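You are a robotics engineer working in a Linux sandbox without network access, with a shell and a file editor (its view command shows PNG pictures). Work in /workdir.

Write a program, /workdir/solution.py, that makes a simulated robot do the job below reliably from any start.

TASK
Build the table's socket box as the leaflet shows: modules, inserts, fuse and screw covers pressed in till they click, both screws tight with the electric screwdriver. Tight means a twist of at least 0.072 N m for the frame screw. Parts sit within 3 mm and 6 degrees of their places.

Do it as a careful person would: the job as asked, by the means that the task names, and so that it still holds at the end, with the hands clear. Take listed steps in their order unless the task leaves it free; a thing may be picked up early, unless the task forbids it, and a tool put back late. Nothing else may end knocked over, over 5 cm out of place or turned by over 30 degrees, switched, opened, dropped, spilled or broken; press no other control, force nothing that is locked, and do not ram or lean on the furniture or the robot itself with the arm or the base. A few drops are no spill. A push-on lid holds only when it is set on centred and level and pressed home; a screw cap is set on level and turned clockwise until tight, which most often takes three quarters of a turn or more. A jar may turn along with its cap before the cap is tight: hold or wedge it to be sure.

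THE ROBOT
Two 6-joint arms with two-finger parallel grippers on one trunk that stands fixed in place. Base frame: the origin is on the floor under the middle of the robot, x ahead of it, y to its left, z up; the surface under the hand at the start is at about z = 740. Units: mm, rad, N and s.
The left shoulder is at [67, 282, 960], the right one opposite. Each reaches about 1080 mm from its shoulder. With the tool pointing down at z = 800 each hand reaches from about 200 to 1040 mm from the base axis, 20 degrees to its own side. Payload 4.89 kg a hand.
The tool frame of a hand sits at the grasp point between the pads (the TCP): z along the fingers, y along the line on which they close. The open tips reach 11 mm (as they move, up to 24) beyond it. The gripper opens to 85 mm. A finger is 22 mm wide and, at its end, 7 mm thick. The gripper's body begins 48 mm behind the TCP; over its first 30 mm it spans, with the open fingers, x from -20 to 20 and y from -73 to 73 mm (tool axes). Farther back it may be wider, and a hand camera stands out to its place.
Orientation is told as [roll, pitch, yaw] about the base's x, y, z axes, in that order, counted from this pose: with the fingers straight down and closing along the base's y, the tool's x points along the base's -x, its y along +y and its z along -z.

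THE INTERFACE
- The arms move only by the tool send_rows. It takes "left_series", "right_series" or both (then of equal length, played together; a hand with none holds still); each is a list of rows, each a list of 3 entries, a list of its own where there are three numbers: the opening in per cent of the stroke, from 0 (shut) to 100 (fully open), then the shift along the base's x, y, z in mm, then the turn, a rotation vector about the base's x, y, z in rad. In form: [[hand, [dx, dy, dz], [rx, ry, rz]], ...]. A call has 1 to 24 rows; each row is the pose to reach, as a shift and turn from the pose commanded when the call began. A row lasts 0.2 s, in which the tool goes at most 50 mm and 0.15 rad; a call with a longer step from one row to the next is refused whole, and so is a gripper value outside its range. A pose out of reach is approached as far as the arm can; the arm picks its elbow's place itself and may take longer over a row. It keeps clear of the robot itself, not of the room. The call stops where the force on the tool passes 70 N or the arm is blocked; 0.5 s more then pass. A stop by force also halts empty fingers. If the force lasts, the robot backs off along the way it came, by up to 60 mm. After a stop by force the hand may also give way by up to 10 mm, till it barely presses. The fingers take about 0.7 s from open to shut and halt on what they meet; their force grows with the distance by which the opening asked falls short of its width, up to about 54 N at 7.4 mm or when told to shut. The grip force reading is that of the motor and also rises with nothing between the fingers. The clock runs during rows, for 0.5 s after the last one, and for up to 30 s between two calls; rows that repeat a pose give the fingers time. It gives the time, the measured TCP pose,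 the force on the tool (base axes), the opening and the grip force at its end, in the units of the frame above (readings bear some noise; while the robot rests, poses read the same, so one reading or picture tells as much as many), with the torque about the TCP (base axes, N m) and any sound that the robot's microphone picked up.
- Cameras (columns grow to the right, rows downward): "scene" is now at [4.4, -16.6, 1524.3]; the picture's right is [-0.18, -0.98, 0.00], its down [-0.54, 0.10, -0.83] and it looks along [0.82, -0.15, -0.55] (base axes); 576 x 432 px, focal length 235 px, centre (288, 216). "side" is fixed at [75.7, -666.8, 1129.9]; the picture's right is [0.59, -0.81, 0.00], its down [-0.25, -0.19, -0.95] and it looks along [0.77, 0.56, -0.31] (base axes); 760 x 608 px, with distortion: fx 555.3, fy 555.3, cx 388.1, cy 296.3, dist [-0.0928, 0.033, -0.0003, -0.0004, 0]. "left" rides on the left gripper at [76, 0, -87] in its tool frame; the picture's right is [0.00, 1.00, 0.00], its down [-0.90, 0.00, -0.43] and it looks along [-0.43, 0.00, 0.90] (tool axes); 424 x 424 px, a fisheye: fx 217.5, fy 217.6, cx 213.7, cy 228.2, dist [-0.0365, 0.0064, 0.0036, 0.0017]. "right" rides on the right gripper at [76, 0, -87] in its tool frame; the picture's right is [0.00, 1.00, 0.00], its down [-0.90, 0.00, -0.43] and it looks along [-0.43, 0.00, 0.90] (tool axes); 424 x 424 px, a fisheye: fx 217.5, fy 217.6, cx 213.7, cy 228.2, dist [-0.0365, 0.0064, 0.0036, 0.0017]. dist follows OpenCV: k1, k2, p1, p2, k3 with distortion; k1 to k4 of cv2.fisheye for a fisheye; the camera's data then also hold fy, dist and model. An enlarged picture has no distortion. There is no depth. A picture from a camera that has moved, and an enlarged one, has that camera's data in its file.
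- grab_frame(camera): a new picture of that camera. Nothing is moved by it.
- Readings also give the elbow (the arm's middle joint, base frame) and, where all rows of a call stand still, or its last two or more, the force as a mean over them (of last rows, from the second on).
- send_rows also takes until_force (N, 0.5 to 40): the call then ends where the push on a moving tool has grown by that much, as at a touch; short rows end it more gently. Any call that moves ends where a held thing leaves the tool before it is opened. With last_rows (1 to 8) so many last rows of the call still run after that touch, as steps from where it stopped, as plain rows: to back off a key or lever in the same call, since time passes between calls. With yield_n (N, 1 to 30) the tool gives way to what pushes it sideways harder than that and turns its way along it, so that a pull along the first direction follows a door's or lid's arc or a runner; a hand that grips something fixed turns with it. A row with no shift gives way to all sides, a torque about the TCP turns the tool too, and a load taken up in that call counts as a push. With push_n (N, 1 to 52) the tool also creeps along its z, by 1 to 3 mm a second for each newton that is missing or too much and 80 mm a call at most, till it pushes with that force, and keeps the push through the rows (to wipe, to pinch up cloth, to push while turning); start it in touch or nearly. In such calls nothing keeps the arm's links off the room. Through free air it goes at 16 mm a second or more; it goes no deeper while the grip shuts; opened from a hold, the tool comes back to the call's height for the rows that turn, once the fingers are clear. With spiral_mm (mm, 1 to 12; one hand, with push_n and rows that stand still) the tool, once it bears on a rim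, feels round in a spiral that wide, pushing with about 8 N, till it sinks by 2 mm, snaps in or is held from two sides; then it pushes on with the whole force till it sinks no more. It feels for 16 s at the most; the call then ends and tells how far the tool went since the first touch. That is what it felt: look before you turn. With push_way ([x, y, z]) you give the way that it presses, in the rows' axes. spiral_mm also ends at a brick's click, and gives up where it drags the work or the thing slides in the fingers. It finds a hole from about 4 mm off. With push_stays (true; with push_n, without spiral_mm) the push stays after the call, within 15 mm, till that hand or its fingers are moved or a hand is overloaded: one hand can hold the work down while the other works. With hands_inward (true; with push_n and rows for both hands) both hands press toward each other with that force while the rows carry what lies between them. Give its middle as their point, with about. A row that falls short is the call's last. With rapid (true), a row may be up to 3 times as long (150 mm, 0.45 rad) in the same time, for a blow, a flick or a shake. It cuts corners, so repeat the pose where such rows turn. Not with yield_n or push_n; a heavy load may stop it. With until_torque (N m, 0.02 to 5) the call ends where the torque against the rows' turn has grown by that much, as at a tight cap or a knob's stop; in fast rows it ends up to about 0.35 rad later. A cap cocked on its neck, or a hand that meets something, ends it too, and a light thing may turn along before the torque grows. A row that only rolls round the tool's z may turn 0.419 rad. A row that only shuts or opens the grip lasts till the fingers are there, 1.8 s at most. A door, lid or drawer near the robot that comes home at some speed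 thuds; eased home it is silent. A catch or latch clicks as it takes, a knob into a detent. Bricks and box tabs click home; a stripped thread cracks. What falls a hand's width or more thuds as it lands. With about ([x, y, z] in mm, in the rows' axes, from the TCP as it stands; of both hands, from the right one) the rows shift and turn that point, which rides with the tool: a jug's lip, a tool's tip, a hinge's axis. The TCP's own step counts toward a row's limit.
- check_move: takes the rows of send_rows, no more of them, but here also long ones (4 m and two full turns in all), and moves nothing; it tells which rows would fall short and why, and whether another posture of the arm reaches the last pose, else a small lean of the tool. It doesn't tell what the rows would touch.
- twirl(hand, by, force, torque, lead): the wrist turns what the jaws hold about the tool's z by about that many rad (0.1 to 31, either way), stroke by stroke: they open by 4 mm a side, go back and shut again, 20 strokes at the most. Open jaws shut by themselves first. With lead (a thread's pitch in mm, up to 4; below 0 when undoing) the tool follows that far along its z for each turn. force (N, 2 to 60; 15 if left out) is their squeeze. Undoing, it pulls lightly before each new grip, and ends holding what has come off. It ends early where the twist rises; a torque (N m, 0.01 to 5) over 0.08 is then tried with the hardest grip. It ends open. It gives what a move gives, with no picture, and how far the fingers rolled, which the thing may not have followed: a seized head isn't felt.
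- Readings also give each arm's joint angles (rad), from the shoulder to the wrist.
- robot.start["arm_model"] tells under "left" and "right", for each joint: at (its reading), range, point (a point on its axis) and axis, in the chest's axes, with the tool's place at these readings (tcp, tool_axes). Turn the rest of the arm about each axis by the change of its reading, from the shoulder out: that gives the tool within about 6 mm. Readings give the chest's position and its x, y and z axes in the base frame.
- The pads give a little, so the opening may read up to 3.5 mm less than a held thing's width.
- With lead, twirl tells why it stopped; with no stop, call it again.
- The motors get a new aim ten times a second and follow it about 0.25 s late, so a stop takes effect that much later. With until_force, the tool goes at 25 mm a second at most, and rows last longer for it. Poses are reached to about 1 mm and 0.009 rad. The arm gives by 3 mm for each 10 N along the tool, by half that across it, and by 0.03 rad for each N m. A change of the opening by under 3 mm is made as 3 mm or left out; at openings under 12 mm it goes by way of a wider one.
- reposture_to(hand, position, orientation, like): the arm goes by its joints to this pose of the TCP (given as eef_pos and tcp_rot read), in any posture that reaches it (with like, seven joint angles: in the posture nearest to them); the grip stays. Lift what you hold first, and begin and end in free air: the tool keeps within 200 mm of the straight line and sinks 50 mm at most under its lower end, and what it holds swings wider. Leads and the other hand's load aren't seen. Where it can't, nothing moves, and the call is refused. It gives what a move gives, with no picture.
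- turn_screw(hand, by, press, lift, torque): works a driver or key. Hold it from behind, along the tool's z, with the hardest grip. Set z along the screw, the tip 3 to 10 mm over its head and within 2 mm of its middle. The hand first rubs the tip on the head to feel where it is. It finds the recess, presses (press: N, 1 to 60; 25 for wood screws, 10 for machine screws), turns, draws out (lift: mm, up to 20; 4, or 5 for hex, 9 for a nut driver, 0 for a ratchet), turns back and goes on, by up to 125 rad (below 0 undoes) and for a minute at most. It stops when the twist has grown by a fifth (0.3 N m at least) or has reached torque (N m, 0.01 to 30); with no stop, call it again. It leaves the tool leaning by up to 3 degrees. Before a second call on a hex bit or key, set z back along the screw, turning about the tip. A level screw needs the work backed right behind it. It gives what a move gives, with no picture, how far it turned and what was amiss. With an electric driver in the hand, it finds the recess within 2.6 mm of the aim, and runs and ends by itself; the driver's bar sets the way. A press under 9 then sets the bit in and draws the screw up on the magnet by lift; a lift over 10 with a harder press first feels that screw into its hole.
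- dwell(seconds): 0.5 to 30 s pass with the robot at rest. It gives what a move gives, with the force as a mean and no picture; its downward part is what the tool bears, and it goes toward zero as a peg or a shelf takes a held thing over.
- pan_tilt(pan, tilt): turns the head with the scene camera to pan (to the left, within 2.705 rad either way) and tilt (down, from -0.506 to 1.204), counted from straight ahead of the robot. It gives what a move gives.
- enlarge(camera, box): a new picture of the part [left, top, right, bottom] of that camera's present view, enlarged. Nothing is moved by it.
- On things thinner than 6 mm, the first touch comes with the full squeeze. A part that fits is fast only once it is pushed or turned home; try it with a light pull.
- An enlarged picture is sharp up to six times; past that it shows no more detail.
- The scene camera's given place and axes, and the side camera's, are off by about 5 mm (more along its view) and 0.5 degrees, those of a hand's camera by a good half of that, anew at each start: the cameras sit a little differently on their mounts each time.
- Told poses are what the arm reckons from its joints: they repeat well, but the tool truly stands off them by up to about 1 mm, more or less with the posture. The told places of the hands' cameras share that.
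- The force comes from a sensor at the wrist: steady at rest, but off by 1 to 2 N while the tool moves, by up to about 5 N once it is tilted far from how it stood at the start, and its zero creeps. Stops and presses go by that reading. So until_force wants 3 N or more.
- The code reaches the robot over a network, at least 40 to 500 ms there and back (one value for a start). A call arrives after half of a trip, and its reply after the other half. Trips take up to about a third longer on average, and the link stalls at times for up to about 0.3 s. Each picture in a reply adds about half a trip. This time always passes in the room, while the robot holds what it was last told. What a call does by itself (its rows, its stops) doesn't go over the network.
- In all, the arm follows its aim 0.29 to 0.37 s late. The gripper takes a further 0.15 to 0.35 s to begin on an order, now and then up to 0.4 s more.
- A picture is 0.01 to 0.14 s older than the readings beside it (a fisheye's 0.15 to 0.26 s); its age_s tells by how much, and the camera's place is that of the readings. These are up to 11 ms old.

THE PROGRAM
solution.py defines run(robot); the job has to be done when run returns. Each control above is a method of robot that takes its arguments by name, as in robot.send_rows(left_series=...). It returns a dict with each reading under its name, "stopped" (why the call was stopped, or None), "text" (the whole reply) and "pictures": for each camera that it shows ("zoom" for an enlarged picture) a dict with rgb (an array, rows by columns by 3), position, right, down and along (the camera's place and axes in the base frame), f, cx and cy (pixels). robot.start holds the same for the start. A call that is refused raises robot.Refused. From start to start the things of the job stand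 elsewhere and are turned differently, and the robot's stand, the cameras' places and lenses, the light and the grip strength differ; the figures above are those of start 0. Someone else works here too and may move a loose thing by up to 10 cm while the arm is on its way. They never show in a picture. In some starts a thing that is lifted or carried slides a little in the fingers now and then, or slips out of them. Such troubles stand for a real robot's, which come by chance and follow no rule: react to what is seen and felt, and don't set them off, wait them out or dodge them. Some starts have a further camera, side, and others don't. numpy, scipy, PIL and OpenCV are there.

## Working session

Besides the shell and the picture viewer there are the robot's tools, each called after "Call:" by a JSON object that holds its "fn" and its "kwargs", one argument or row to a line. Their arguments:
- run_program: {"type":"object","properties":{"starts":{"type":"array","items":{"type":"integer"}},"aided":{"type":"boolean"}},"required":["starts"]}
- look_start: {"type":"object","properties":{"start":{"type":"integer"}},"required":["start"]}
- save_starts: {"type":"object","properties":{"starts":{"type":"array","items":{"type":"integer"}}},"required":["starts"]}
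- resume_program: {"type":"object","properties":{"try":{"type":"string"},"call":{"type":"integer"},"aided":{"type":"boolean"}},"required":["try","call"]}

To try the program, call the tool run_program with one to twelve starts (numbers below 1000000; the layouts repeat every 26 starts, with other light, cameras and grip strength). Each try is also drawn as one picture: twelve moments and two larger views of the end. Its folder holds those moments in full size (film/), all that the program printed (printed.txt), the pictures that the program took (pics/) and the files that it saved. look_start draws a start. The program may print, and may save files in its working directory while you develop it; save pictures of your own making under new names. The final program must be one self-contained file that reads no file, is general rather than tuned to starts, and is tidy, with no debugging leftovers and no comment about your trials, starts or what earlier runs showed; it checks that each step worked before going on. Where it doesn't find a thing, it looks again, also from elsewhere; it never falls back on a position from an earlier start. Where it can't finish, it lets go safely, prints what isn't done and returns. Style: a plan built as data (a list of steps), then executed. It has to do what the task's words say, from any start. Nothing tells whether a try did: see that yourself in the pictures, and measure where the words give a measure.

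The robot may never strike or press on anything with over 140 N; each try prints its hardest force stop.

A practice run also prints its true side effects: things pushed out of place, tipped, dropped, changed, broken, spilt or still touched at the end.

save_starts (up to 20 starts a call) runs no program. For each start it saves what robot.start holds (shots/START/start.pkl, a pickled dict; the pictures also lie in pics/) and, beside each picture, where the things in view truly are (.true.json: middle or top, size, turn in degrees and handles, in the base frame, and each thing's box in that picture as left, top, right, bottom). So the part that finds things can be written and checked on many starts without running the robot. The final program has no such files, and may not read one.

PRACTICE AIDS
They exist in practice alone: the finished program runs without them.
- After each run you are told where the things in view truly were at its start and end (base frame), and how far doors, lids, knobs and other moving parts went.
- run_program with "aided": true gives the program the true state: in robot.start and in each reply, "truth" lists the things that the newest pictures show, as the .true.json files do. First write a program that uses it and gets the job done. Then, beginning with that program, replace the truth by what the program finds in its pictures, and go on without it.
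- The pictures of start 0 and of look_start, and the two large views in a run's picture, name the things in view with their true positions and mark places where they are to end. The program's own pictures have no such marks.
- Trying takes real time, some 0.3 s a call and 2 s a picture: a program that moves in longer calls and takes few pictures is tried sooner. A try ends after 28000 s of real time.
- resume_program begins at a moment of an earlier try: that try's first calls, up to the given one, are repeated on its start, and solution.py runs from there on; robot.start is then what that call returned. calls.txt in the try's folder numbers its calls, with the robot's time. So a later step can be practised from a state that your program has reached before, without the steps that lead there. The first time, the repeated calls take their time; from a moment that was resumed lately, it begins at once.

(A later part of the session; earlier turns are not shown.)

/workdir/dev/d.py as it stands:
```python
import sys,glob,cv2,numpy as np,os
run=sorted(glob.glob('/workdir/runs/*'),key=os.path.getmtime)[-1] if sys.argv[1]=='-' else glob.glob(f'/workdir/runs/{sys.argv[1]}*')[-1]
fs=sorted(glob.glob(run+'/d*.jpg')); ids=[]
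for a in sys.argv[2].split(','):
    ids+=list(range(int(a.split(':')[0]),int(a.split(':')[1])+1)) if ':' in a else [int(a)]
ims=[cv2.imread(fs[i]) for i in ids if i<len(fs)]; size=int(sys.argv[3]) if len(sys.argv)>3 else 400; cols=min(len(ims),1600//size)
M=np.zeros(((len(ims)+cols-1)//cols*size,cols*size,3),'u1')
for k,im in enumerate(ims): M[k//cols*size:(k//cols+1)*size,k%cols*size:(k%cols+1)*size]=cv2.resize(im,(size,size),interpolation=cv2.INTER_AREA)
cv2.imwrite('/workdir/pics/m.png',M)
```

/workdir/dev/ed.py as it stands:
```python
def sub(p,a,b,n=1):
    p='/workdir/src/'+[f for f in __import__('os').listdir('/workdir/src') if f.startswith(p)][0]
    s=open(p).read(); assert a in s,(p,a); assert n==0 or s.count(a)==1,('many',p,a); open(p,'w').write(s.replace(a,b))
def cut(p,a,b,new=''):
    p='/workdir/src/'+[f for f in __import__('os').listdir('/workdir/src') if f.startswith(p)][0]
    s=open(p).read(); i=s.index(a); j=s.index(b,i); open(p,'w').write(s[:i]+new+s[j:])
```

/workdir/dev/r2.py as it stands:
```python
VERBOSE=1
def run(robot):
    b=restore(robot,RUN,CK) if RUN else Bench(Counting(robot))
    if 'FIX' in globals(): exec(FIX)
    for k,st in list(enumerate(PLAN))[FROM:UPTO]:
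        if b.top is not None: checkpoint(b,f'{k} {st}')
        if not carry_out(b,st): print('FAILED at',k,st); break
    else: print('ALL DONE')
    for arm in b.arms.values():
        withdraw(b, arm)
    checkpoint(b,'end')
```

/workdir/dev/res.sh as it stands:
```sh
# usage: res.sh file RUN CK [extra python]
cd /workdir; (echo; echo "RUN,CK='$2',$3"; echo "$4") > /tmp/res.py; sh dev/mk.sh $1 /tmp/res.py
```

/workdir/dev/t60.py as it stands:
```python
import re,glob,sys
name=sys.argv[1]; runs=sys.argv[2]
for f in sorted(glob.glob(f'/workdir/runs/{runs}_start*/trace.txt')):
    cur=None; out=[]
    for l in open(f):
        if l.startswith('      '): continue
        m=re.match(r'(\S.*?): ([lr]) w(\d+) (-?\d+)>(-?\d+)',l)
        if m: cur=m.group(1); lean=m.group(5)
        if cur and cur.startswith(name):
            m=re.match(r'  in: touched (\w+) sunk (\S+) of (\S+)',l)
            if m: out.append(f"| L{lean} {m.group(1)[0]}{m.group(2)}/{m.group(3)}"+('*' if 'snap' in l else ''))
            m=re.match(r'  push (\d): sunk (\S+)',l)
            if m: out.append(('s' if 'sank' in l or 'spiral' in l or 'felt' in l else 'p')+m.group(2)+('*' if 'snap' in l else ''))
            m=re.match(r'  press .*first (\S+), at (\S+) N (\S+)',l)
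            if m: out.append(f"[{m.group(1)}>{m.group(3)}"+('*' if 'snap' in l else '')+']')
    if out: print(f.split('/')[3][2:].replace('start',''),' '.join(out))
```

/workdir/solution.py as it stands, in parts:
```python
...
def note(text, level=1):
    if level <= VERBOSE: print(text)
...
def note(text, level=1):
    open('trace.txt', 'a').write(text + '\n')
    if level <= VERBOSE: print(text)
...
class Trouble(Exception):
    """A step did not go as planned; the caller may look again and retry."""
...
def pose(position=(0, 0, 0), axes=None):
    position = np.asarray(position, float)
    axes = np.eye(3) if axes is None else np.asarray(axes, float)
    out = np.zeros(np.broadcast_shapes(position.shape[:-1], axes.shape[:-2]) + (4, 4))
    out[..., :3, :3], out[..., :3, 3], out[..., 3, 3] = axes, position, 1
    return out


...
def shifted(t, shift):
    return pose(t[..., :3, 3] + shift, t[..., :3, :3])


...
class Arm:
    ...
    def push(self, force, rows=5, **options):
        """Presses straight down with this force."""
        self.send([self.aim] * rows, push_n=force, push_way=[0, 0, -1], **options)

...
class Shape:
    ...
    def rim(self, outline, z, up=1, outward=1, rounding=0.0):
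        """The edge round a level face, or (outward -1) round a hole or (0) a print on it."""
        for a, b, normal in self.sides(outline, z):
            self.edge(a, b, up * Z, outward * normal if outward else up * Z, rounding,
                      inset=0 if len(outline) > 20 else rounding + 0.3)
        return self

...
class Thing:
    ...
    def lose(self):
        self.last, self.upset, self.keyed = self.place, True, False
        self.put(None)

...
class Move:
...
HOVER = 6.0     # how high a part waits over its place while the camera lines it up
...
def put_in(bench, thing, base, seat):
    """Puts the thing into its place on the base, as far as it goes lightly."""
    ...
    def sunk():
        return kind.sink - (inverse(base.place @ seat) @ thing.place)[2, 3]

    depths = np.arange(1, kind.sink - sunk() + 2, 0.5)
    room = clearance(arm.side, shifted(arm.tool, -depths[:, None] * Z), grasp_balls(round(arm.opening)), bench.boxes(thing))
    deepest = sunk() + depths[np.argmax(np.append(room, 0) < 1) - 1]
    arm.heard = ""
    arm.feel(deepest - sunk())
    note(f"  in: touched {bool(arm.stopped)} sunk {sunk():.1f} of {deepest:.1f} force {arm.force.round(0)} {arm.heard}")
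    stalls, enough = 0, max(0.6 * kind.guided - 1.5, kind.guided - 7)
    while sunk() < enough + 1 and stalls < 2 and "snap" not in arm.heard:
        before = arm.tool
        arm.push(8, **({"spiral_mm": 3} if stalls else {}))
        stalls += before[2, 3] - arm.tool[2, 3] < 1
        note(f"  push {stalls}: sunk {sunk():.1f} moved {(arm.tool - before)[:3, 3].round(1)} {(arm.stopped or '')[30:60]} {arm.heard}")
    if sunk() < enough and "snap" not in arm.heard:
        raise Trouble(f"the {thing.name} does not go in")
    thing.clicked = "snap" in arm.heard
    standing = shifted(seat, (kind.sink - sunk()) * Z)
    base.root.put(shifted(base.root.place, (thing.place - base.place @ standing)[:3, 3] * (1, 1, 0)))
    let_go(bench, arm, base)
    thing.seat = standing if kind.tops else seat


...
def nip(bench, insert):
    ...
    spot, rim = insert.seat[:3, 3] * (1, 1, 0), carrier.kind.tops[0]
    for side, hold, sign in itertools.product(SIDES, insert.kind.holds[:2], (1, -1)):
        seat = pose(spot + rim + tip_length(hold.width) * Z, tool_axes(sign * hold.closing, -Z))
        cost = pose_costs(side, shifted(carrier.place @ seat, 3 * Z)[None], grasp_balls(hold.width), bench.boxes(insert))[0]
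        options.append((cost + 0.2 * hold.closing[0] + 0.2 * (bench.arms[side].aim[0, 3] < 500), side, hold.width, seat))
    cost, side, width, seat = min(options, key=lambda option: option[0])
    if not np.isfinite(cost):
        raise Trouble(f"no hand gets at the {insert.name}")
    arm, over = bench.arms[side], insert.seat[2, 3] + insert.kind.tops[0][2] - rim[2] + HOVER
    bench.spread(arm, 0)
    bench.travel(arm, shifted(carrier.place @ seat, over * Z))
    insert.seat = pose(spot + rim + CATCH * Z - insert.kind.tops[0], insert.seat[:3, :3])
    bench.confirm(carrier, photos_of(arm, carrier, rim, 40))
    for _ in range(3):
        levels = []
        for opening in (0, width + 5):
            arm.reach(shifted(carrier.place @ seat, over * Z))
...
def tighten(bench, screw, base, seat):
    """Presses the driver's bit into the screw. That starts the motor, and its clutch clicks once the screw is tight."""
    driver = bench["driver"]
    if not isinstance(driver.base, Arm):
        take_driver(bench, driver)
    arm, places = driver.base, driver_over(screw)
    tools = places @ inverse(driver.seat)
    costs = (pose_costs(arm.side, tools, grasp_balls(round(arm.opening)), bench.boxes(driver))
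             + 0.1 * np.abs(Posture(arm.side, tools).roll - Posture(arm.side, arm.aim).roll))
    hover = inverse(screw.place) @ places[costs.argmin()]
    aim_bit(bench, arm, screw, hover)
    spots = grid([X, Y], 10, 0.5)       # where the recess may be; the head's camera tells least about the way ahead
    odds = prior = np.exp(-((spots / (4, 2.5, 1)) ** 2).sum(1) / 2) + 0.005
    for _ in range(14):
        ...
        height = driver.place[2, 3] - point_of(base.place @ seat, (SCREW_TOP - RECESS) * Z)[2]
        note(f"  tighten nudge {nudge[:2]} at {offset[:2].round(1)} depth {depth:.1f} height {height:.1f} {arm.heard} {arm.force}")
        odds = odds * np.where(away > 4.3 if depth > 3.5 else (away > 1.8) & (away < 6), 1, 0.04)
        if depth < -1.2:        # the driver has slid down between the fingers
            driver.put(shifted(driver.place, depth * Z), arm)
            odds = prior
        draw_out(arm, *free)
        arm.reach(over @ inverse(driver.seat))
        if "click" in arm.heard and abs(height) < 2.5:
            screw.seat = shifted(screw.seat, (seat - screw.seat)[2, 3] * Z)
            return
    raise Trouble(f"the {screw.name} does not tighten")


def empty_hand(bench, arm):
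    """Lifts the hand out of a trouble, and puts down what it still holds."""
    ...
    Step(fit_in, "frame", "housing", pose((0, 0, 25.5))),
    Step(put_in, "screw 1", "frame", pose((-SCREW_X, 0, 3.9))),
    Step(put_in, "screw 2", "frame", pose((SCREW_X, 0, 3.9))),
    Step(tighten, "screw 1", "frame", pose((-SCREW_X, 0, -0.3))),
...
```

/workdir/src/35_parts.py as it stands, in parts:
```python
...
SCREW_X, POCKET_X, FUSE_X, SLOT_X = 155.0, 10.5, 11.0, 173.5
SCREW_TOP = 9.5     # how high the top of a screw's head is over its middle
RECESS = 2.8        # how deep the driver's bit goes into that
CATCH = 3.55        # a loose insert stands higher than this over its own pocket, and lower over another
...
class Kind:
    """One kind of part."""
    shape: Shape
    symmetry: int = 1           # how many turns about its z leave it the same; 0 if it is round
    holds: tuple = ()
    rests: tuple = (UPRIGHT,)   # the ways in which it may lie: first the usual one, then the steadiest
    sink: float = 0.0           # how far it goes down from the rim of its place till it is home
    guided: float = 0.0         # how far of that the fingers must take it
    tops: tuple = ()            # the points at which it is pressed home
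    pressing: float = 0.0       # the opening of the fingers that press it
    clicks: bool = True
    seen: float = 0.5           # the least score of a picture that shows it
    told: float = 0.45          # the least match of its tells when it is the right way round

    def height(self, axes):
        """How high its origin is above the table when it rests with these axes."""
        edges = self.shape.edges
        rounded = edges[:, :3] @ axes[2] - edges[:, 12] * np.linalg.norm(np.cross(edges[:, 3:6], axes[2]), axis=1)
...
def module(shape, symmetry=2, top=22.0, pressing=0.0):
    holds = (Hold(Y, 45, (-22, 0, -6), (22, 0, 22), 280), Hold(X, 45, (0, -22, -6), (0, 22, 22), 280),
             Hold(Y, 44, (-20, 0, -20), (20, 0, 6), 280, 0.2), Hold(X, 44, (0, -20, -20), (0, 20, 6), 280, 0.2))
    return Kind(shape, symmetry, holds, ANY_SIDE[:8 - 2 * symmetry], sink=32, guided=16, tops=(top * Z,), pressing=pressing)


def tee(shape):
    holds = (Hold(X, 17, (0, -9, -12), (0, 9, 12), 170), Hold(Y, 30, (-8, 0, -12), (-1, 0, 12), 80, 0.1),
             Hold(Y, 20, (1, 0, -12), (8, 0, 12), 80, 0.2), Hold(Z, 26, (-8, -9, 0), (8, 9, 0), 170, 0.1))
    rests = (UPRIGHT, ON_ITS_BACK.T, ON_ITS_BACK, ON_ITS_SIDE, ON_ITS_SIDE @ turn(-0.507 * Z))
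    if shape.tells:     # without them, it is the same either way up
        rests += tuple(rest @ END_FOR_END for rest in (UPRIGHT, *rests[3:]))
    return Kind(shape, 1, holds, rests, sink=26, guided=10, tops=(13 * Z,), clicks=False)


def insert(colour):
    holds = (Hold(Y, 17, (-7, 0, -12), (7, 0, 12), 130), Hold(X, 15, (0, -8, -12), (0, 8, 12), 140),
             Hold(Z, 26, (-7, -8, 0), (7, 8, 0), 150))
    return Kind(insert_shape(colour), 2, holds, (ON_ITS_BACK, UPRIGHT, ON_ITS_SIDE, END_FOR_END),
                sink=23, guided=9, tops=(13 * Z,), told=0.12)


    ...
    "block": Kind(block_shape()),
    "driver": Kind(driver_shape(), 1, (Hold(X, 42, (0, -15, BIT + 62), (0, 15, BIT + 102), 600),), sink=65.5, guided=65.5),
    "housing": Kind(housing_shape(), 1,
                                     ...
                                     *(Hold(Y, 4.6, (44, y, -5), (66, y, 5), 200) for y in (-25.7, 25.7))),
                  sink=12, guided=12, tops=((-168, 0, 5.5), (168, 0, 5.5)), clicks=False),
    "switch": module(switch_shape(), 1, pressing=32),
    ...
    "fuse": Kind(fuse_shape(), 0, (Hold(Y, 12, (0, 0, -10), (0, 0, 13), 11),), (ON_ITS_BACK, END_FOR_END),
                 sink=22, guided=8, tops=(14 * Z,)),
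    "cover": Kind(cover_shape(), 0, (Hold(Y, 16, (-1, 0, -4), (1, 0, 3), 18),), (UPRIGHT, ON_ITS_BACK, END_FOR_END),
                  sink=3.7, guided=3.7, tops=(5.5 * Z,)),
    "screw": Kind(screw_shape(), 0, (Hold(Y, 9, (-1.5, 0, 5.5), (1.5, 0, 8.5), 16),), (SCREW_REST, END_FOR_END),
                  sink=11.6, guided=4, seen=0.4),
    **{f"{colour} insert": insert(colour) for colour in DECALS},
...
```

```bash
cd /workdir && python3 dev/t60.py '' '05[0-9]' | tr '|' '\n' | grep -n 's[0-9-]' | head -40; grep -h -B3 -A3 'push [12]' runs/05[89]_start*/trace.txt | grep -v '^      ' | grep 'push [12]' | cut -c1-150 | head -70
```

```text
36: L30 T-0.3/3.6 p-0.3 s2.6 [1.2>-0.5*]
38: L45 T-0.2/11.0 p-0.2 s12.1 [-1.0>-1.1] 
55: L0 T0.4/32.6 p0.6 s18.3 [12.7>-1.0*] 
81: L0 T-1.5/12.0 p-1.4 s12.8 [-0.3>-0.4] [-0.2>-0.3] 
85: L0 T-0.8/4.6 p-0.8 s1.9 [1.3>-0.3*] 
89: L30 T-0.7/10.6 p-0.6 s12.0 [-1.0>-1.1] 
92: L0 T-4.2/31.3 p4.7 p4.9 s11.2 [12.8>-0.8*] 
106: L-45 T0.4/67.4 p0.3 s59.7 
107: L0 T-0.3/5.2 p-0.3 s3.9* [0.1>-0.3] 
144: L-30 T1.0/9.7 p1.0 s9.8 [8.7>0.4*] 
176: L30 T-0.2/4.9 p-0.2 s2.7 [0.9>-0.4*] 
177: L0 F-0.1/0.7 p-0.1 s2.2 [1.0>-0.4*]
224: L0 T1.2/15.5 p1.3 s16.7 [0.7>-0.9*] 
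231: L30 T0.6/67.3 p0.5 s64.3 
232: L30 T0.0/67.4 p0.0 s63.8 
233: L45 T0.2/67.3 p-0.3 s63.6 
234: L0 T-0.8/4.2 p-0.8 s1.9 [1.6>0.3*] 
256: L0 T-0.9/5.0 p-0.9 s1.8 [1.4>0.2*] 
257: L15 T0.1/4.2 p0.1 s3.8* [-0.3>-0.7]
271: L-30 T0.7/12.8 p0.8 s13.2 [1.4>-0.2*] 
278: L15 T-0.5/4.7 p-0.5 s3.2* [0.0>-0.5] 
301: L0 T-0.5/4.5 p-0.5 s3.4* [0.2>-0.1] 
302: L45 T0.4/4.2 p0.4 s3.2 [-0.0>-1.7*]
341: L0 T0.7/12.5 p2.2 p3.6 p4.7 p4.7 s16.3 [0.1>-0.1] [-0.2>-0.4] 
345: L0 T-0.5/4.4 p-0.5 s1.9 [1.3>-0.2*] 
346: L15 T-0.8/4.6 p-0.8 s1.9 [1.2>-0.5*]
367: L0 T-1.8/4.7 p-1.8 s2.2* [1.2>0.8] 
428: L0 T1.4/13.0 p1.4 s9.2 [-0.6>-0.8] [-0.5>-0.6] 
432: L30 T-0.8/3.8 p-0.8 s1.8 [0.9>-1.0*] 
439: L30 T0.5/67.3 p0.6 s64.4
441: L-45 T0.4/67.3 p0.4 s64.5
443: L60 F-1.3/-0.7 p-0.1 p-0.0 s-0.2 
447: L0 T0.1/14.3 p0.4 s15.5 [-0.1>-0.2] 
466: L0 T-0.8/4.5 p-0.8 s2.8* [0.9>0.5]
474: L60 T-0.1/10.0 p0.3 s11.4 
498: L-30 T2.1/12.5 p2.1 s9.7 
509: L0 T-0.7/4.8 p-0.7 s2.0 [1.6>0.1*] 
510: L15 T0.2/4.6 p0.3 s2.7 [0.3>-1.2*]
531: L0 T-1.8/4.8 p-1.7 s0.6 s0.8 [2.1>1.0*] 
532: L0 T-0.6/4.4 p-0.6 s2.6* [1.0>0.3*]
  push 1: sunk 0.4 moved [-0.3  0.1 -0.3]  
  push 1: sunk 15.5 moved [ -3.5   0.2 -15.1]  it sank and bears again, or i 
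  push 1: sunk -0.4 moved [0. 0. 0.]  
  push 1: sunk 2.3 moved [-0.5  1.2 -2.8]  
  push 1: sunk -0.8 moved [0. 0. 0.]  
  push 1: sunk 2.8 moved [ 0.8  0.5 -3.5]  it sank and bears again, or i heard: snap
  push 1: sunk 0.3 moved [-0.2 -0.4 -0.5]  
  push 1: sunk 11.4 moved [  2.4   0.6 -10.5]  it sank and bears again, or i 
  push 1: sunk 2.1 moved [ 0.3 -0.1 -0.1]  
  push 1: sunk 9.7 moved [-0.7 -0.1 -7.4] it sank and bears again, or is 
  push 1: sunk -0.7 moved [0.1 0.  0. ]  
  push 1: sunk 2.0 moved [ 0.7  0.1 -2.7]  it sank and bears again, or i 
  push 1: sunk 0.3 moved [-0.1  0.  -0.1]  
  push 1: sunk 2.7 moved [-0.1 -1.4 -2.4]  it sank and bears again, or i 
  push 1: sunk -1.7 moved [ 0.   0.1 -0.1]  
  push 1: sunk 0.6 moved [-3.1 -2.  -2.4]  it sank and bears again, or i 
  push 2: sunk 0.8 moved [-0.8 -0.3 -0.2]  it sank and bears again, or i 
  push 1: sunk -0.6 moved [0.1 0.1 0. ]  
  push 1: sunk 2.6 moved [-0.7  1.3 -3.2]  it sank and bears again, or i heard: snap
  push 1: sunk -0.4 moved [-0.5 -0.2 -0.5]  
  push 1: sunk 18.7 moved [ -2.2  -0.9 -19.1] it sank and bears again, or is 
  push 1: sunk -0.3 moved [ 0.1 -0.1 -0.1]  
  push 1: sunk 14.4 moved [ -1.4  -1.6 -14.2]  it sank and bears again, or i 
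  push 1: sunk -0.0 moved [ 0.1 -0.8 -0.1]  
  push 1: sunk 12.5 moved [ -0.4  -0.4 -12.5]  it sank and bears again, or i 
  push 1: sunk 0.3 moved [ 0.2  0.  -0.1]  
  push 1: sunk 10.7 moved [  0.2   0.  -12.2]  it sank and bears again, or i 
  push 1: sunk -1.6 moved [0.  0.1 0. ]  
  push 1: sunk 1.3 moved [-0.2  0.5 -2.8]  
  push 1: sunk -1.1 moved [-0.1 -0.1  0. ]  
  push 1: sunk 5.5 moved [ 0.5 -3.5 -6.3] it sank and bears again, or is 
  push 1: sunk -0.5 moved [ 0.1  0.  -0.1]  
  push 1: sunk 2.3 moved [ 0.   1.5 -2.8]  
  push 1: sunk -0.2 moved [ 0.   0.1 -0.1]  
  push 1: sunk 3.5 moved [-0.6 -0.4 -3.7]  it sank and bears again, or i heard: snap
  push 1: sunk 0.8 moved [ 0.1 -0.1 -0.1]  
  push 1: sunk -0.4 moved [-0.1 -0.1  0. ]  
  push 1: sunk 3.6 moved [ 0.4 -0.5 -4. ] it sank and bears again, or is heard: snap
  push 1: sunk -1.4 moved [0.1 0.  0. ]  
  push 1: sunk 1.5 moved [ 0.2 -0.1 -2.9]  it sank and bears again, or i 
  push 1: sunk -0.6 moved [0.1 0.  0. ]  
  push 1: sunk 2.2 moved [-1.   0.1 -2.8] it sank and bears again, or is 
  push 1: sunk -0.3 moved [0. 0. 0.]  
  push 1: sunk 2.3 moved [-1.4 -1.6 -2.7]  it sank and bears again, or i 
  push 1: sunk -0.3 moved [-0.1 -0.1  0. ]  
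  push 1: sunk 2.5 moved [ 0.1 -0.4 -2.9]  it sank and bears again, or i 
  push 1: sunk 0.1 moved [0. 0. 0.]  
  push 1: sunk 2.8 moved [-2.   0.6 -2.7]  it sank and bears again, or i 
  push 1: sunk 1.3 moved [ 0.  -0.3 -0.1]  
  push 1: sunk 8.3 moved [ 0.7  1.  -6.9]  it sank and bears again, or i 
  push 1: sunk -0.3 moved [ 0.   0.  -0.1]  
  push 1: sunk 3.5 moved [ 0.8  0.8 -3.8]  it sank and bears again, or i heard: snap
  push 1: sunk 0.9 moved [ 0.3  0.1 -0.1]  
  push 1: sunk 7.9 moved [-1.6 -0.7 -6.9] it sank and bears again, or is 
  push 1: sunk 4.7 moved [0.1 0.  0. ]  
  push 1: sunk 10.4 moved [-3.4  0.5 -6.2]  
  push 1: sunk 0.1 moved [0.3 0.4 0. ]  
  push 2: sunk 0.1 moved [-2.4  0.6  0. ]  
  push 1: sunk 0.2 moved [0.  0.9 0.1]  
  push 2: sunk 0.4 moved [-2.6  0.1 -0.2]  
  push 1: sunk 0.5 moved [0.4 0.3 0. ]  
  push 2: sunk 0.5 moved [-2.8  0.   0. ]  
  push 1: sunk 0.5 moved [0.4 0.3 0. ]  
  push 2: sunk 0.3 moved [-3.   0.3  0.1]  
  push 1: sunk 0.2 moved [-0.2  0.3  0.1]  
  push 2: sunk 0.3 moved [-2.9  0.3 -0.2]  
  push 1: sunk 0.4 moved [-0.5  0.3  0. ]  
  push 2: sunk 0.3 moved [-2.8 -0.4  0. ]  
  push 1: sunk 0.4 moved [0.2 0.5 0. ]  
  push 2: sunk 0.4 moved [-2.3 -0.1 -0.1]  
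```

```bash
cd /workdir && cat > /tmp/e.py <<'EOF'
exec(open('/workdir/dev/ed.py').read())
sub('35', '''    guided: float = 0.0         # how far of that the fingers must take it
''', '''    guided: float = 0.0         # how far of that the fingers must take it
    sure: float = 0.0           # and how far it must have gone, for it to be in and not on the rim
''')
sub('35', 'sink=32, guided=16, tops=(top * Z,), pressing=pressing)', '\n                sink=32, guided=16, sure=9, tops=(top * Z,), pressing=pressing)')
sub('35', 'ANY_SIDE[:8 - 2 * symmetry], \n', 'ANY_SIDE[:8 - 2 * symmetry],\n')
sub('35', 'sink=26, guided=10,', 'sink=26, guided=10, sure=4.5,')
sub('35', 'sink=23, guided=9,', 'sink=23, guided=9, sure=4,')
sub('35', '600),), sink=65.5, guided=65.5),', '600),),\n                   sink=65.5, guided=65.5, sure=58),')
sub('35', 'sink=12, guided=12,', 'sink=12, guided=12, sure=5.7,')
sub('35', 'sink=22, guided=8,', 'sink=22, guided=8, sure=3.3,')
sub('35', 'sink=3.7, guided=3.7,', 'sink=3.7, guided=3.7, sure=0.7,')
sub('35', 'sink=11.6, guided=4,', 'sink=11.6, guided=4, sure=3,')
cut('70', '    stalls, enough = 0,', '    thing.clicked = "snap" in arm.heard', '''    for feeling in ({}, {"spiral_mm": 3}, {"spiral_mm": 7}):
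        before = -np.inf
        while before + 1 < sunk() < kind.sure + 1 and "snap" not in arm.heard:
            before = sunk()
            was = arm.tool  # dev
            arm.push(8, **feeling)
            note(f"  push {feeling.get('spiral_mm', 0)}: sunk {sunk():.1f} moved {(arm.tool - was)[:3, 3].round(1)} {(arm.stopped or '')[30:60]} {arm.heard}")
    if not (kind.sure < sunk() < kind.sink + 6 or "snap" in arm.heard):
        raise Trouble(f"the {thing.name} does not go in")
''')
sub('70', "    arm, over = bench.arms[side], insert.seat[2, 3] + insert.kind.tops[0][2] - rim[2] + HOVER", "    arm, over = bench.arms[side], max(insert.seat[2, 3] + insert.kind.tops[0][2] - rim[2], CATCH) + HOVER")
sub('70', '''    driver = bench["driver"]
    if not isinstance(driver.base, Arm):
''', '''    driver = bench["driver"]
    put_in(bench, screw, base, shifted(seat, THREAD * Z))       # in case that it has fallen out
    if not isinstance(driver.base, Arm):
''')
sub('70', '''        if "click" in arm.heard and abs(height) < 2.5:
            screw.seat = shifted(screw.seat, (seat - screw.seat)[2, 3] * Z)
            return
''', '''        if "click" in arm.heard and abs(height) < 2.5:
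            screw.seat = shifted(screw.seat, (seat - screw.seat)[2, 3] * Z)
            return
        if depth > 11:
            screw.lose()
            raise Trouble(f"the {screw.name} is not in its hole")
''')
sub('35', '''RECESS = 2.8 ''', '''THREAD = 4.2        # how far a screw goes down as it is tightened
RECESS = 2.8 ''')
sub('80', 'pose((-SCREW_X, 0, 3.9))', 'pose((-SCREW_X, 0, THREAD - 0.3))')
sub('80', 'pose((SCREW_X, 0, 3.9))', 'pose((SCREW_X, 0, THREAD - 0.3))')
EOF
python3 /tmp/e.py && sed -n 1,16p src/35_parts.py && sh dev/res.sh dev/r2.py 059_start42 631 "FROM,UPTO=16,22; OFFSETS=(0,0,60,-60); VERBOSE=1" && python3 -c "import ast;ast.parse(open('solution.py').read())"
```

```text
# ----------------------------------------------------------------------------
# The parts. Each stands in its own frame as it does in the finished box:
# x to the right as seen from the FRONT label, z up, the origin in its middle
# ----------------------------------------------------------------------------

BAYS = 49.0 * (np.arange(6) - 2.5)
SCREW_X, POCKET_X, FUSE_X, SLOT_X = 155.0, 10.5, 11.0, 173.5
SCREW_TOP = 9.5     # how high the top of a screw's head is over its middle
THREAD = 4.2        # how far a screw goes down as it is tightened
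RECESS = 2.8        # how deep the driver's bit goes into that
CATCH = 3.55        # a loose insert stands higher than this over its own pocket, and lower over another
DECALS = {"blue": (3.7, 4.4), "yellow": (3.7, 4.4), "purple": (2.2, 3.0), "green": (2.7, 2.7)}     # a point on each outline
LEFT_INSERTS = {"grey carrier": "blue insert", "beige carrier": "purple insert"}
```

Call:
{"fn": "resume_program", "kwargs": {
  "try": "runs/059_start42",
  "call": 631,
  "aided": true
}}

```text
start 42: the program ran to its end; ended at 1952 s after 340 calls; force stops 0; side effects: none; picture: runs/060_start42/film.png
truly, at the start (base frame, mm): socket box housing middle [843.0, -102.0, 760.0], turned -86.0 degrees; power inlet middle [763.0, -486.0, 753.0], turned -158.0 degrees; cable grommet middle [942.0, -210.0, 753.0], turned 34.0 degrees; trim frame middle [716.0, -77.0, 745.0], turned -90.0 degrees; switch module middle [756.0, 157.0, 763.0], turned 3.0 degrees; mains module middle [945.0, 123.0, 762.0], turned -150.0 degrees; mains module middle [1000.0, -73.0, 762.0], turned 65.0 degrees; charger module middle [682.0, 280.0, 762.0], turned -159.0 degrees; grey jack carrier middle [770.0, 313.0, 762.0], turned -140.0 degrees; beige jack carrier middle [845.0, 156.0, 762.0], turned -143.0 degrees; blue network insert middle [653.0, -171.0, 747.0], turned 46.0 degrees; yellow network insert middle [832.0, -562.0, 747.0], turned 144.0 degrees; purple video insert middle [700.0, -288.0, 747.0], turned 148.0 degrees; green audio insert middle [767.0, -389.0, 747.0], turned -81.0 degrees; fuse carrier middle [697.0, -532.0, 746.0], turned 153.0 degrees; frame screw middle [696.0, -452.0, 744.0], turned 159.0 degrees
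truly, at the end (base frame, mm): socket box housing middle [844.0, -103.0, 760.0], turned -87.0 degrees; power inlet middle [836.0, 70.0, 767.0], turned 93.0 degrees; cable grommet middle [853.0, -277.0, 767.0], turned -87.0 degrees; trim frame middle [844.0, -103.0, 785.0], turned -87.0 degrees; switch module middle [838.0, 19.0, 772.0], turned -87.0 degrees; mains module middle [840.0, -30.0, 770.0], turned 93.0 degrees; mains module middle [843.0, -79.0, 770.0], turned 93.0 degrees; charger module middle [845.0, -128.0, 770.0], turned 93.0 degrees; grey jack carrier middle [848.0, -177.0, 770.0], turned -87.0 degrees; beige jack carrier middle [850.0, -226.0, 770.0], turned -87.0 degrees; blue network insert middle [847.0, -166.0, 782.0], turned 93.0 degrees; yellow network insert middle [848.0, -187.0, 782.0], turned -88.0 degrees; purple video insert middle [850.0, -215.0, 782.0], turned -89.0 degrees; green audio insert middle [851.0, -236.0, 782.0], turned -85.0 degrees; fuse carrier middle [839.0, 8.0, 784.0], turned -148.0 degrees; frame screw middle [836.0, 52.0, 785.0], turned 37.0 degrees
  #1 round screw 2 0.54 lead 2.6 [2.2 0.2 0.4] 
screw 2: r w9 -9>-9 c3.9 via [ 718. -440.] z0
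  #6 held 0.49 [-3.   0.1 -1.4] 0.0 
  #8 round screw 2 0.58 lead 3.9 [-0.5  1.2 -0.1] 
screw 2: r w9 51>-30 c2.0
  #16 confirm housing 0.58 [-0.5  0.1  0.6]
  in: touched True sunk 2.1 of 5.4 force [0. 1. 2.] 
  push 0: sunk 2.1 moved [ 0.  -0.1 -0.1]  
  push 3: sunk 8.5 moved [ 2.3  1.5 -6.3]  it sank and bears again, or i 
driver: r w42 -15>-15 c0.5
  bit height 3.3
  #19 head driver 0.78 [-5.2  0.3 -0. ] [ -2.   0. -15.]
  tighten nudge [0. 0.] at [ 0.7 -1.2] depth 0.2 height 6.8  [-0.6  0.2 -1. ]
  tighten nudge [-2.5  0.5] at [-3.6  1. ] depth 0.3 height 6.7  [-0.4  0.7 -1.4]
  tighten nudge [0. 2.] at [0.6 2.5] depth 0.4 height 6.6  [-0.7 -0.1 -0.3]
  tighten nudge [-1.5 -1. ] at [-1.4 -2.5] depth -0.0 height 7.0  [-0.3  0.2 -0.7]
  tighten nudge [-1.5  1. ] at [-2.  -0.3] depth 2.2 height -0.2 heard: click [-0.1  0.4  7.9]
  bit height -0.2
  #21 head driver 0.85 [ 2.  -1.1 -0. ] [ -4.   1. -18.]
  tighten nudge [0. 0.] at [-0.7  0.3] depth 1.7 height -0.0 heard: click [-4.3  0.3 12.6]
  bit height -1.6
  #23 head driver 0.63 [ 0.2 -1.9 -0. ] [-4.  2. 10.]
  in: touched True sunk 64.6 of 67.4 force [ 0.  0. -0.] 
cover 1: r w16 15>15 c0.9
  #26 held 0.79 [-1.4 -0.1 -0.8] 0.0 true-est [  4.4   1.5 -21.9] tilt 0/0
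  in: touched True sunk 2.6 of 4.5 force [-0. -0.  1.] 
  press left lean 0: first -6.1, at False N inf [-0.  0. -1.] 
fit in the cover 1: the cover 1 is not in its place
found cover 1 0.75 [680. -33. 748.]
  #31 round cover 1 0.68 lead 0.5 [-0.4  0.3 -1.8] 
cover 1: l w16 0>0 c4.8 via [702.   8.] z0
  #38 round cover 1 0.73 lead 1.4 [ 0.5 -2.  -0.8] 
cover 1: r w16 -30>60 c3.4 via [702.   8.] z1
cover 1: l w16 0>0 c0.5
  in: touched True sunk 3.3 of 4.7 force [-0.  0. -1.] 
  press left lean 0: first -0.2, at 20 N -1.6 [-3.  2. 19.] heard: snap
cover 2: r w16 0>0 c0.5
  in: touched True sunk -0.4 of 4.7 force [-0. -1.  2.] 
  push 0: sunk -0.4 moved [0.1 0.  0. ]  
  push 3: sunk 2.4 moved [-2.3 -1.7 -2.8]  it sank and bears again, or i 
  press right lean 0: first 1.7, at 20 N 0.4 [-5. -0. 19.] heard: snap
ALL DONE
```

```bash
cd /workdir && sed -n '/^cover 1: r w16 15/,/^found cover/p' runs/060_start42/trace.txt | cut -c1-220 | head -50
```

```text
cover 1: r w16 15>15 c0.9
      r n1 d[0. 0. 0.] at [ 715.7 -422.1  805.4] err [0.17 0.12 0.01] [ 5.  0. -3.] F[-0. -0.  0.] w24.5   
      r n5 d[-42.1  43.1  24.6] at [ 673.1 -379.7  830. ] err [-0.37 -0.63  0.  ] [ 4. -1. -0.] F[ 0. -1. -0.] w24.5   
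      r n4 d[ -6.4   6.7 -48.9] at [ 666.6 -372.6  780.7] err [-0.43 -0.13 -0.36] [ 2. -4. -2.] F[-0. -0.  1.] w24.5 {'until_force': 9}  
  #25 confirm cover 1 0.92 [-0.4 -0.7 -0.1]
      r n2 d[-0.4 -0.7 -0.1] at [ 667.  -373.6  781. ] err [ 0.44 -0.44  0.08] [ 4. -4.  2.] F[-0. -0.  1.] w24.5   
      r n15 d[  0.    0.  -20.7] at [ 667.  -373.3  765.1] err [ 0.37 -0.07  4.82] [ 3. -3.  2.] F[-0. -0.  1.] w24.5 {'until_force': 4} stopped in row 13 (right hand): the force on the tool changed by as much as was ask
      r n10 d[-0.4  0.1 -4.8] at [ 667.  -373.2  765.1] err [0.37 0.03 4.82] [ 3. -3.  2.] F[ 0. -1.  1.] w24.5 {'until_force': 4} stopped in row 5 (right hand): the force on the tool changed by as much as was asked; the
  take: touched -1.2 floor 2.5 force [ 0. -1.  1.]
      r n2 d[-0.4  0.   2.5] at [ 666.  -373.2  767.2] err [-0.56 -0.04 -0.45] [-4.  8.  4.] F[-0. -1.  0.] w24.5   
      r n1 d[0. 0. 0.] at [ 666.  -373.2  767.2] err [-0.28 -0.02 -0.22] [-2.  4.  2.] F[-0. -0.  0.] w16.0   
  take: width 16.0 force [-0. -0.  0.] seat [-0.5  0.3 -0.6]
      r n3 d[ 0.  0. 10.] at [ 666.4 -373.2  777.4] err [ 0.21 -0.01  0.05] [-1.  3.  1.] F[-0. -1.  0.] w16.0   
      r n14 d[142.4 422.2  70. ] at [807.8  48.9 847.8] err [-0.8  -0.16  0.44] [ 1.  7. -1.] F[-1.  0. -1.] w16.0   
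      r n3 d[ 23.2   3.7 -17.2] at [831.5  52.7 830.4] err [-0.09 -0.04  0.11] [-1. -3. -6.] F[-0.  0.  0.] w16.0 {'until_force': 9}  
  #26 held 0.79 [-1.4 -0.1 -0.8] 0.0 true-est [  4.4   1.5 -21.9] tilt 0/0
  #27 confirm housing 0.81 [3.7 1.4 1.2]
  base 0.67 [-0.3  0.1 -0. ]
  line up [4.23 3.18 0.07] 0.003
      r n2 d[4.2 3.1 0.2] at [835.6  55.8 830.8] err [-0.18 -0.07  0.33] [-1. -2. -1.] F[-0. -0.  0.] w16.0   
  #28 held 0.81 [ 0.1  0.  -0.1] 0.0 true-est [  0.3  -1.6 -22.4] tilt 0/0
  #29 confirm housing 0.83 [1.2 0.2 1.1]
  base 0.69 [-0.7 -0.  -0. ]
  line up [ 0.65  0.19 -0.49] 0.003
      r n2 d[ 0.6  0.1 -0.2] at [836.   55.6 830.8] err [-0.3  -0.37  0.48] [-1. -2. -1.] F[ 0. -0. -0.] w16.0   
      r n9 d[  0.   0. -11.] at [836.4  56.1 821.7] err [0.15 0.19 2.3 ] [-1. -2. -1.] F[-0. -0.  1.] w16.0 {'until_force': 4.0} stopped in row 9 (right hand): the force on the tool changed by as much as was asked; the c
  in: touched True sunk 2.6 of 4.5 force [-0. -0.  1.] 
      r n1 d[0. 0. 0.] at [836.4  56.1 821.6] err [ 0.   0.  -0.1] [ 0. -0.  0.] F[-1. -0.  0.] w24.8   
      r n3 d[ 0.   0.  18.8] at [836.7  55.9 840.5] err [ 0.3  -0.2   0.09] [ 0. -0.  0.] F[-0.  0. -0.] w24.8   
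      r n18 d[-376.5 -506.   209.6] at [ 460.2 -449.3 1050.1] err [0.2 0.7 0.1] [2. 0. 0.] F[-0. -0.  1.] w24.5   
      l n14 d[ 363.2 -382.1 -209.9] at [822.5  68.1 840. ] err [-0.72  0.24 -0.03] [ 0.  6. -3.] F[-0.  0. -1.] w0.0   
      l n3 d[ 13.5 -14.   -7.7] at [836.4  53.9 832.2] err [-0.11  0.02 -0.15] [ 0.  4. -1.] F[-0.  0. -1.] w0.0 {'until_force': 9}  
      l n9 d[  0.    0.  -11.1] at [836.3  53.9 821.2] err [-0.19  0.02 -0.03] [-2.  3. -0.] F[-0.  0. -1.] w0.0 {'until_force': 4.0}  
  press left lean 0: first -6.1, at False N inf [-0.  0. -1.] 
      l n3 d[ 0.1 -0.  11.1] at [837.4  53.8 832.8] err [ 0.89 -0.08  0.45] [-1.  1. -1.] F[-0. -0. -2.] w0.0   
      r n2 d[0. 0. 0.] at [ 460.1 -449.8 1049.9] err [ 0.05  0.02 -0.12] [-0.  0.  0.] F[-0.  0.  1.] w24.5   
      l n4 d[ 0.  0. 30.] at [836.8  53.8 862.4] err [ 0.14 -0.07 -0.03] [-1.  3. -0.] F[ 0. -0. -1.] w0.0   
      r n1 d[0. 0. 0.] at [ 460.1 -449.8 1049.9] err [ 0.04  0.02 -0.1 ] [-0.  0.  0.] F[-0.  0.  0.] w85.3   
      l n15 d[-376.7  396.1  187.6] at [ 460.2  449.9 1049.7] err [ 0.2 -0.1 -0.3] [-3.  0. -2.] F[ 0. -0. -1.] w0.0   
      r n9 d[309.9 -70.2 -15. ] at [ 769.9 -519.8 1035.2] err [-0.1  0.2  0.2] [-2.  1.  0.] F[-0.  0. -0.] w85.3   
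      r n6 d[  0. 208.  -0.] at [ 769.9 -312.3 1034.7] err [-0.1 -0.3 -0.3] [-4.  1.  0.] F[-0. -1.  1.] w85.3   
      r n6 d[  0. 208.   0.] at [ 770.3 -104.5 1035. ] err [ 0.3 -0.5  0. ] [-4.  1.  0.] F[-0. -1.  0.] w85.3   
      r n5 d[1.3e+02 1.0e-01 0.0e+00] at [ 899.5 -104.3 1034.9] err [-0.5 -0.3 -0.1] [-2.  1. -0.] F[-1.  0.  1.] w85.3   
      r n6 d[ 1.00e-01 -2.08e+02  0.00e+00] at [ 900.  -311.6 1034.9] err [ 0.   0.4 -0.1] [ 0. -1.  0.] F[-1.  0.  1.] w85.3   
      r n6 d[   0.  -208.1    0. ] at [ 900.4 -520.3 1035.2] err [ 0.4 -0.3  0.2] [ 0. -1.  0.] F[-0.  0.  1.] w85.3   
      l n1 d[0. 0. 0.] at [ 459.8  450.2 1050. ] err [-0.23  0.22  0.05] [-1.  2. -2.] F[ 0. -1. -2.] w85.3   
      r n12 d[-440.1   70.    15. ] at [ 460.  -450.1 1049.7] err [ 0.  -0.1 -0.3] [ 5. -4. -3.] F[-0. -0.  1.] w85.3   
      l n9 d[310.  70. -15.] at [ 769.7  520.  1034.7] err [-0.3  0.  -0.3] [-2. -2. -2.] F[-0. -1. -1.] w85.3   
      l n6 d[   0. -208.    0.] at [ 769.6  311.9 1034.9] err [-0.4 -0.1 -0.1] [-2. -2. -2.] F[-0.  0. -1.] w85.3   
      l n6 d[ 1.00e-01 -2.08e+02  0.00e+00] at [ 770.3  103.8 1034.6] err [ 0.3 -0.2 -0.4] [-2. -2. -2.] F[ 0.  0. -2.] w85.3   
```

```bash
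cd /workdir && git status 2>/dev/null | head -3; sed -n '/^def put_in/,/^def finger_on/p' src/70_skills.py
```

```text
def put_in(bench, thing, base, seat):
    """Puts the thing into its place on the base, as far as it goes lightly."""
    kind = thing.kind
    if thing.base is base:
        return
    arm, seat = fetch(bench, thing, shifted(seat, (kind.sink - kind.guided) * Z), base)
    seat = shifted(seat, (kind.guided - kind.sink) * Z)
    (aim_bit if thing.name == "driver" else line_up)(bench, arm, base, shifted(seat, (kind.sink + HOVER) * Z))

    def sunk():
        return kind.sink - (inverse(base.place @ seat) @ thing.place)[2, 3]

    depths = np.arange(1, kind.sink - sunk() + 2, 0.5)
    room = clearance(arm.side, shifted(arm.tool, -depths[:, None] * Z), grasp_balls(round(arm.opening)), bench.boxes(thing))
    deepest = sunk() + depths[np.argmax(np.append(room, 0) < 1) - 1]
    arm.heard = ""
    arm.feel(deepest - sunk())
    note(f"  in: touched {bool(arm.stopped)} sunk {sunk():.1f} of {deepest:.1f} force {arm.force.round(0)} {arm.heard}")
    for feeling in ({}, {"spiral_mm": 3}, {"spiral_mm": 7}):
        before = -np.inf
        while before + 1 < sunk() < kind.sure + 1 and "snap" not in arm.heard:
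            before = sunk()
            was = arm.tool  # dev
            arm.push(8, **feeling)
            note(f"  push {feeling.get('spiral_mm', 0)}: sunk {sunk():.1f} moved {(arm.tool - was)[:3, 3].round(1)} {(arm.stopped or '')[30:60]} {arm.heard}")
    if not (kind.sure < sunk() < kind.sink + 6 or "snap" in arm.heard):
        raise Trouble(f"the {thing.name} does not go in")
    thing.clicked = "snap" in arm.heard
    standing = shifted(seat, (kind.sink - sunk()) * Z)
    base.root.put(shifted(base.root.place, (thing.place - base.place @ standing)[:3, 3] * (1, 1, 0)))
    let_go(bench, arm, base)
    thing.seat = standing if kind.tops else seat


def finger_on(bench, thing, point):
```

```bash
cd /workdir && grep -n '^ck' runs/060_start42/trace.txt; wc -l runs/060_start42/calls.txt; head -3 runs/060_start42/calls.txt | cut -c1-250; python3 dev/d.py 060_start42 26,28,29 600
```

```text
1:ck 631 16 put in the screw 2
82:ck 701 17 tighten the screw 1
156:ck 750 18 tighten the screw 2
181:ck 768 19 put in the driver
197:ck 780 20 fit in the cover 1
367:ck 936 21 fit in the cover 2
416:ck 971 end
971 runs/060_start42/calls.txt
1 1.1 s send_rows
2 2.3 s send_rows
3 4.9 s send_rows
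```

View /workdir/pics/m.png

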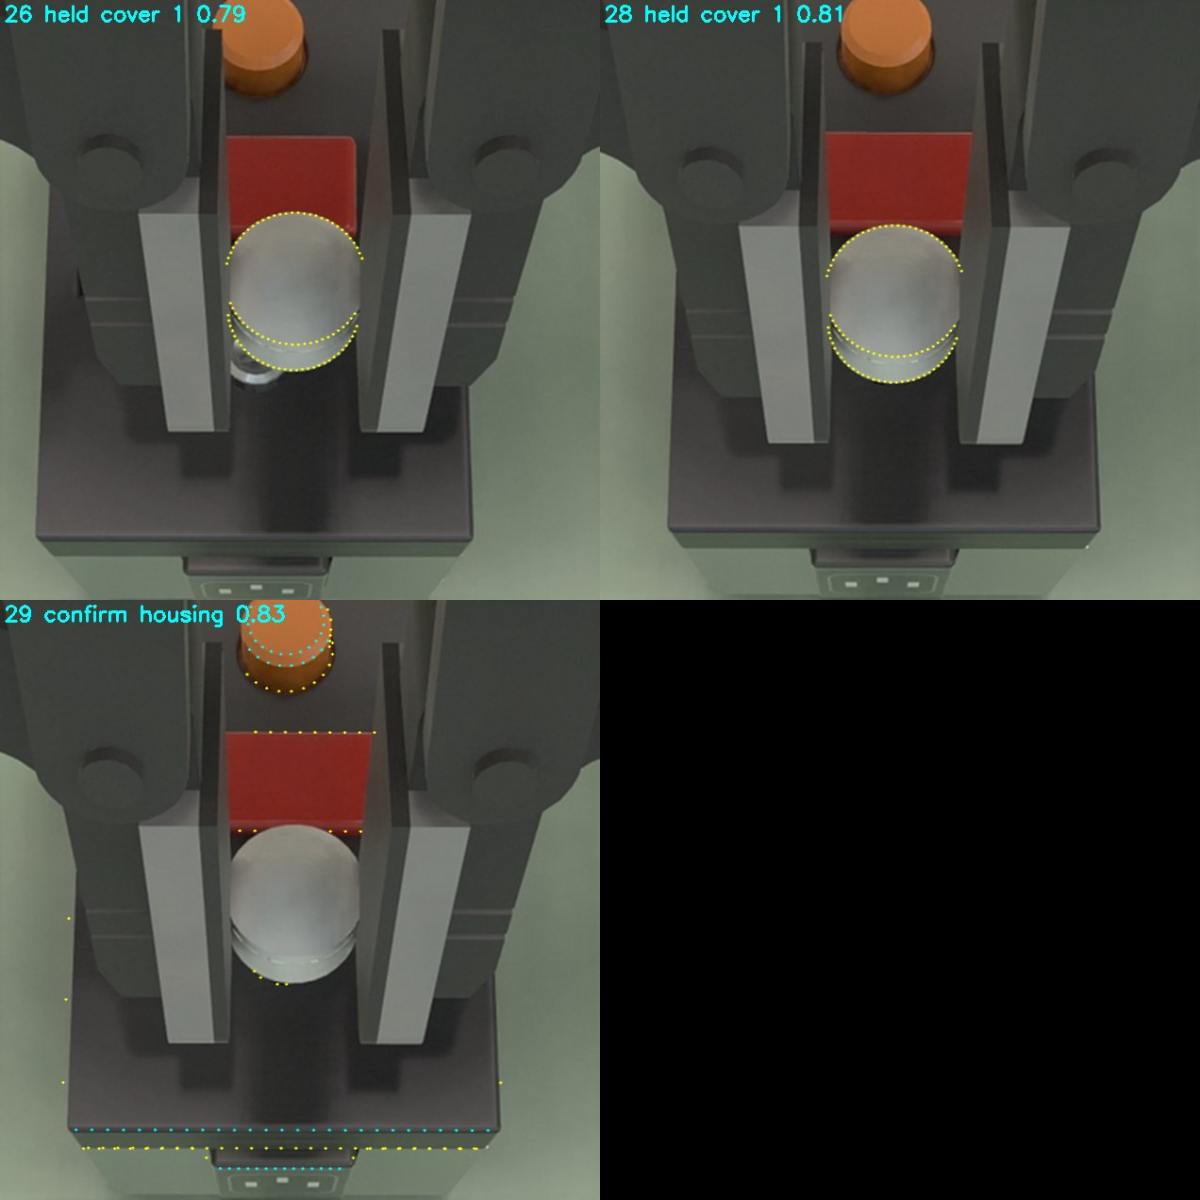

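```bash
cd /workdir && sed -n '780,803p' runs/060_start42/calls.txt | tr '\n' ';'; cat > solution.py <<'EOF'
import cv2, numpy as np
def run(robot):
    ims=[]
    def shot():
        r=robot.enlarge(camera='right', box=[150,240,280,370]); ims.append(cv2.resize(np.asarray(r['pictures']['zoom']['rgb']),(450,450))[::-1,::-1])
    shot()
    r=robot.send_rows(right_series=[[28.8,[0,0,0],[0,0,0]]]); print(r['text'][-300:]); shot()
    r=robot.send_rows(right_series=[[28.8,[0,0,z],[0,0,0]] for z in (9.4,18.8,18.8)]); print(r['text'][-300:]); shot()
    robot.dwell(seconds=2); shot()
    cv2.imwrite('rel.png',np.hstack(ims)[:,:,::-1])
EOF
```

```text
780 1573.2 s send_rows;781 1576.2 s send_rows;782 1578.7 s send_rows;783 1578.8 s enlarge;784 1581.6 s send_rows;785 1583.4 s send_rows;786 1586.4 s send_rows;787 1586.5 s enlarge;788 1588.0 s send_rows;789 1591.3 s send_rows;790 1592.9 s send_rows;791 1594.0 s send_rows;792 1595.6 s send_rows;793 1596.9 s send_rows;794 1600.7 s send_rows;795 1603.1 s send_rows;796 1603.2 s enlarge;797 1604.9 s send_rows;798 1605.0 s enlarge;799 1606.5 s send_rows;800 1609.3 s send_rows;801 1610.4 s send_rows;802 1611.8 s send_rows;803 1616.2 s send_rows;
```

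Call:
{"fn": "resume_program", "kwargs": {
  "try": "runs/060_start42",
  "call": 797,
  "aided": true
}}

```text
start 42: the program ran to its end; ended at 1611 s after 7 calls; force stops 0; side effects: none; picture: runs/061_start42/film.png
truly, at the start (base frame, mm): socket box housing middle [843.0, -102.0, 760.0], turned -86.0 degrees; power inlet middle [763.0, -486.0, 753.0], turned -158.0 degrees; cable grommet middle [942.0, -210.0, 753.0], turned 34.0 degrees; trim frame middle [716.0, -77.0, 745.0], turned -90.0 degrees; switch module middle [756.0, 157.0, 763.0], turned 3.0 degrees; mains module middle [945.0, 123.0, 762.0], turned -150.0 degrees; mains module middle [1000.0, -73.0, 762.0], turned 65.0 degrees; charger module middle [682.0, 280.0, 762.0], turned -159.0 degrees; grey jack carrier middle [770.0, 313.0, 762.0], turned -140.0 degrees; beige jack carrier middle [845.0, 156.0, 762.0], turned -143.0 degrees; blue network insert middle [653.0, -171.0, 747.0], turned 46.0 degrees; yellow network insert middle [832.0, -562.0, 747.0], turned 144.0 degrees; purple video insert middle [700.0, -288.0, 747.0], turned 148.0 degrees; green audio insert middle [767.0, -389.0, 747.0], turned -81.0 degrees; fuse carrier middle [697.0, -532.0, 746.0], turned 153.0 degrees; frame screw middle [696.0, -452.0, 744.0], turned 159.0 degrees
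truly, at the end (base frame, mm): socket box housing middle [845.0, -102.0, 760.0], turned -87.0 degrees; power inlet middle [836.0, 70.0, 767.0], turned 93.0 degrees; cable grommet middle [855.0, -276.0, 767.0], turned -87.0 degrees; trim frame middle [845.0, -102.0, 785.0], turned -87.0 degrees; switch module middle [838.0, 20.0, 772.0], turned -87.0 degrees; mains module middle [841.0, -29.0, 770.0], turned 93.0 degrees; mains module middle [844.0, -78.0, 770.0], turned 93.0 degrees; charger module middle [846.0, -127.0, 770.0], turned 93.0 degrees; grey jack carrier middle [849.0, -176.0, 770.0], turned -87.0 degrees; beige jack carrier middle [852.0, -225.0, 770.0], turned -87.0 degrees; blue network insert middle [848.0, -165.0, 782.0], turned 93.0 degrees; yellow network insert middle [850.0, -186.0, 782.0], turned -88.0 degrees; purple video insert middle [851.0, -214.0, 782.0], turned -88.0 degrees; green audio insert middle [852.0, -235.0, 782.0], turned -85.0 degrees; fuse carrier middle [839.0, 9.0, 784.0], turned -147.0 degrees; screw cover middle [768.0, -347.0, 745.0], turned -114.0 degrees

right_joint angles: [0.335, 1.148, 0.0, 0.621, 1.845, 1.321, 1.859]
right_elbow: [424.0, -285.7, 1134.0]
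right joints allow a turn about the tool's z of: [1.047, -4.887]
chest position: [0.0, 0.1, 960.0]
chest axes: [[1.0, 0.0, 0.0], [0.0, 1.0, 0.0], [0.0, 0.0, 1.0]]
head pan, tilt: [-0.079, 0.773]
1
right_joint angles: [0.335, 1.134, 0.0, 0.602, 1.81, 1.321, 1.859]
right_elbow: [421.0, -287.0, 1140.1]
right joints allow a turn about the tool's z of: [1.047, -4.887]
chest position: [0.0, 0.1, 960.0]
chest axes: [[1.0, 0.0, 0.0], [0.0, 1.0, 0.0], [0.0, 0.0, 1.0]]
head pan, tilt: [-0.079, 0.773]
```

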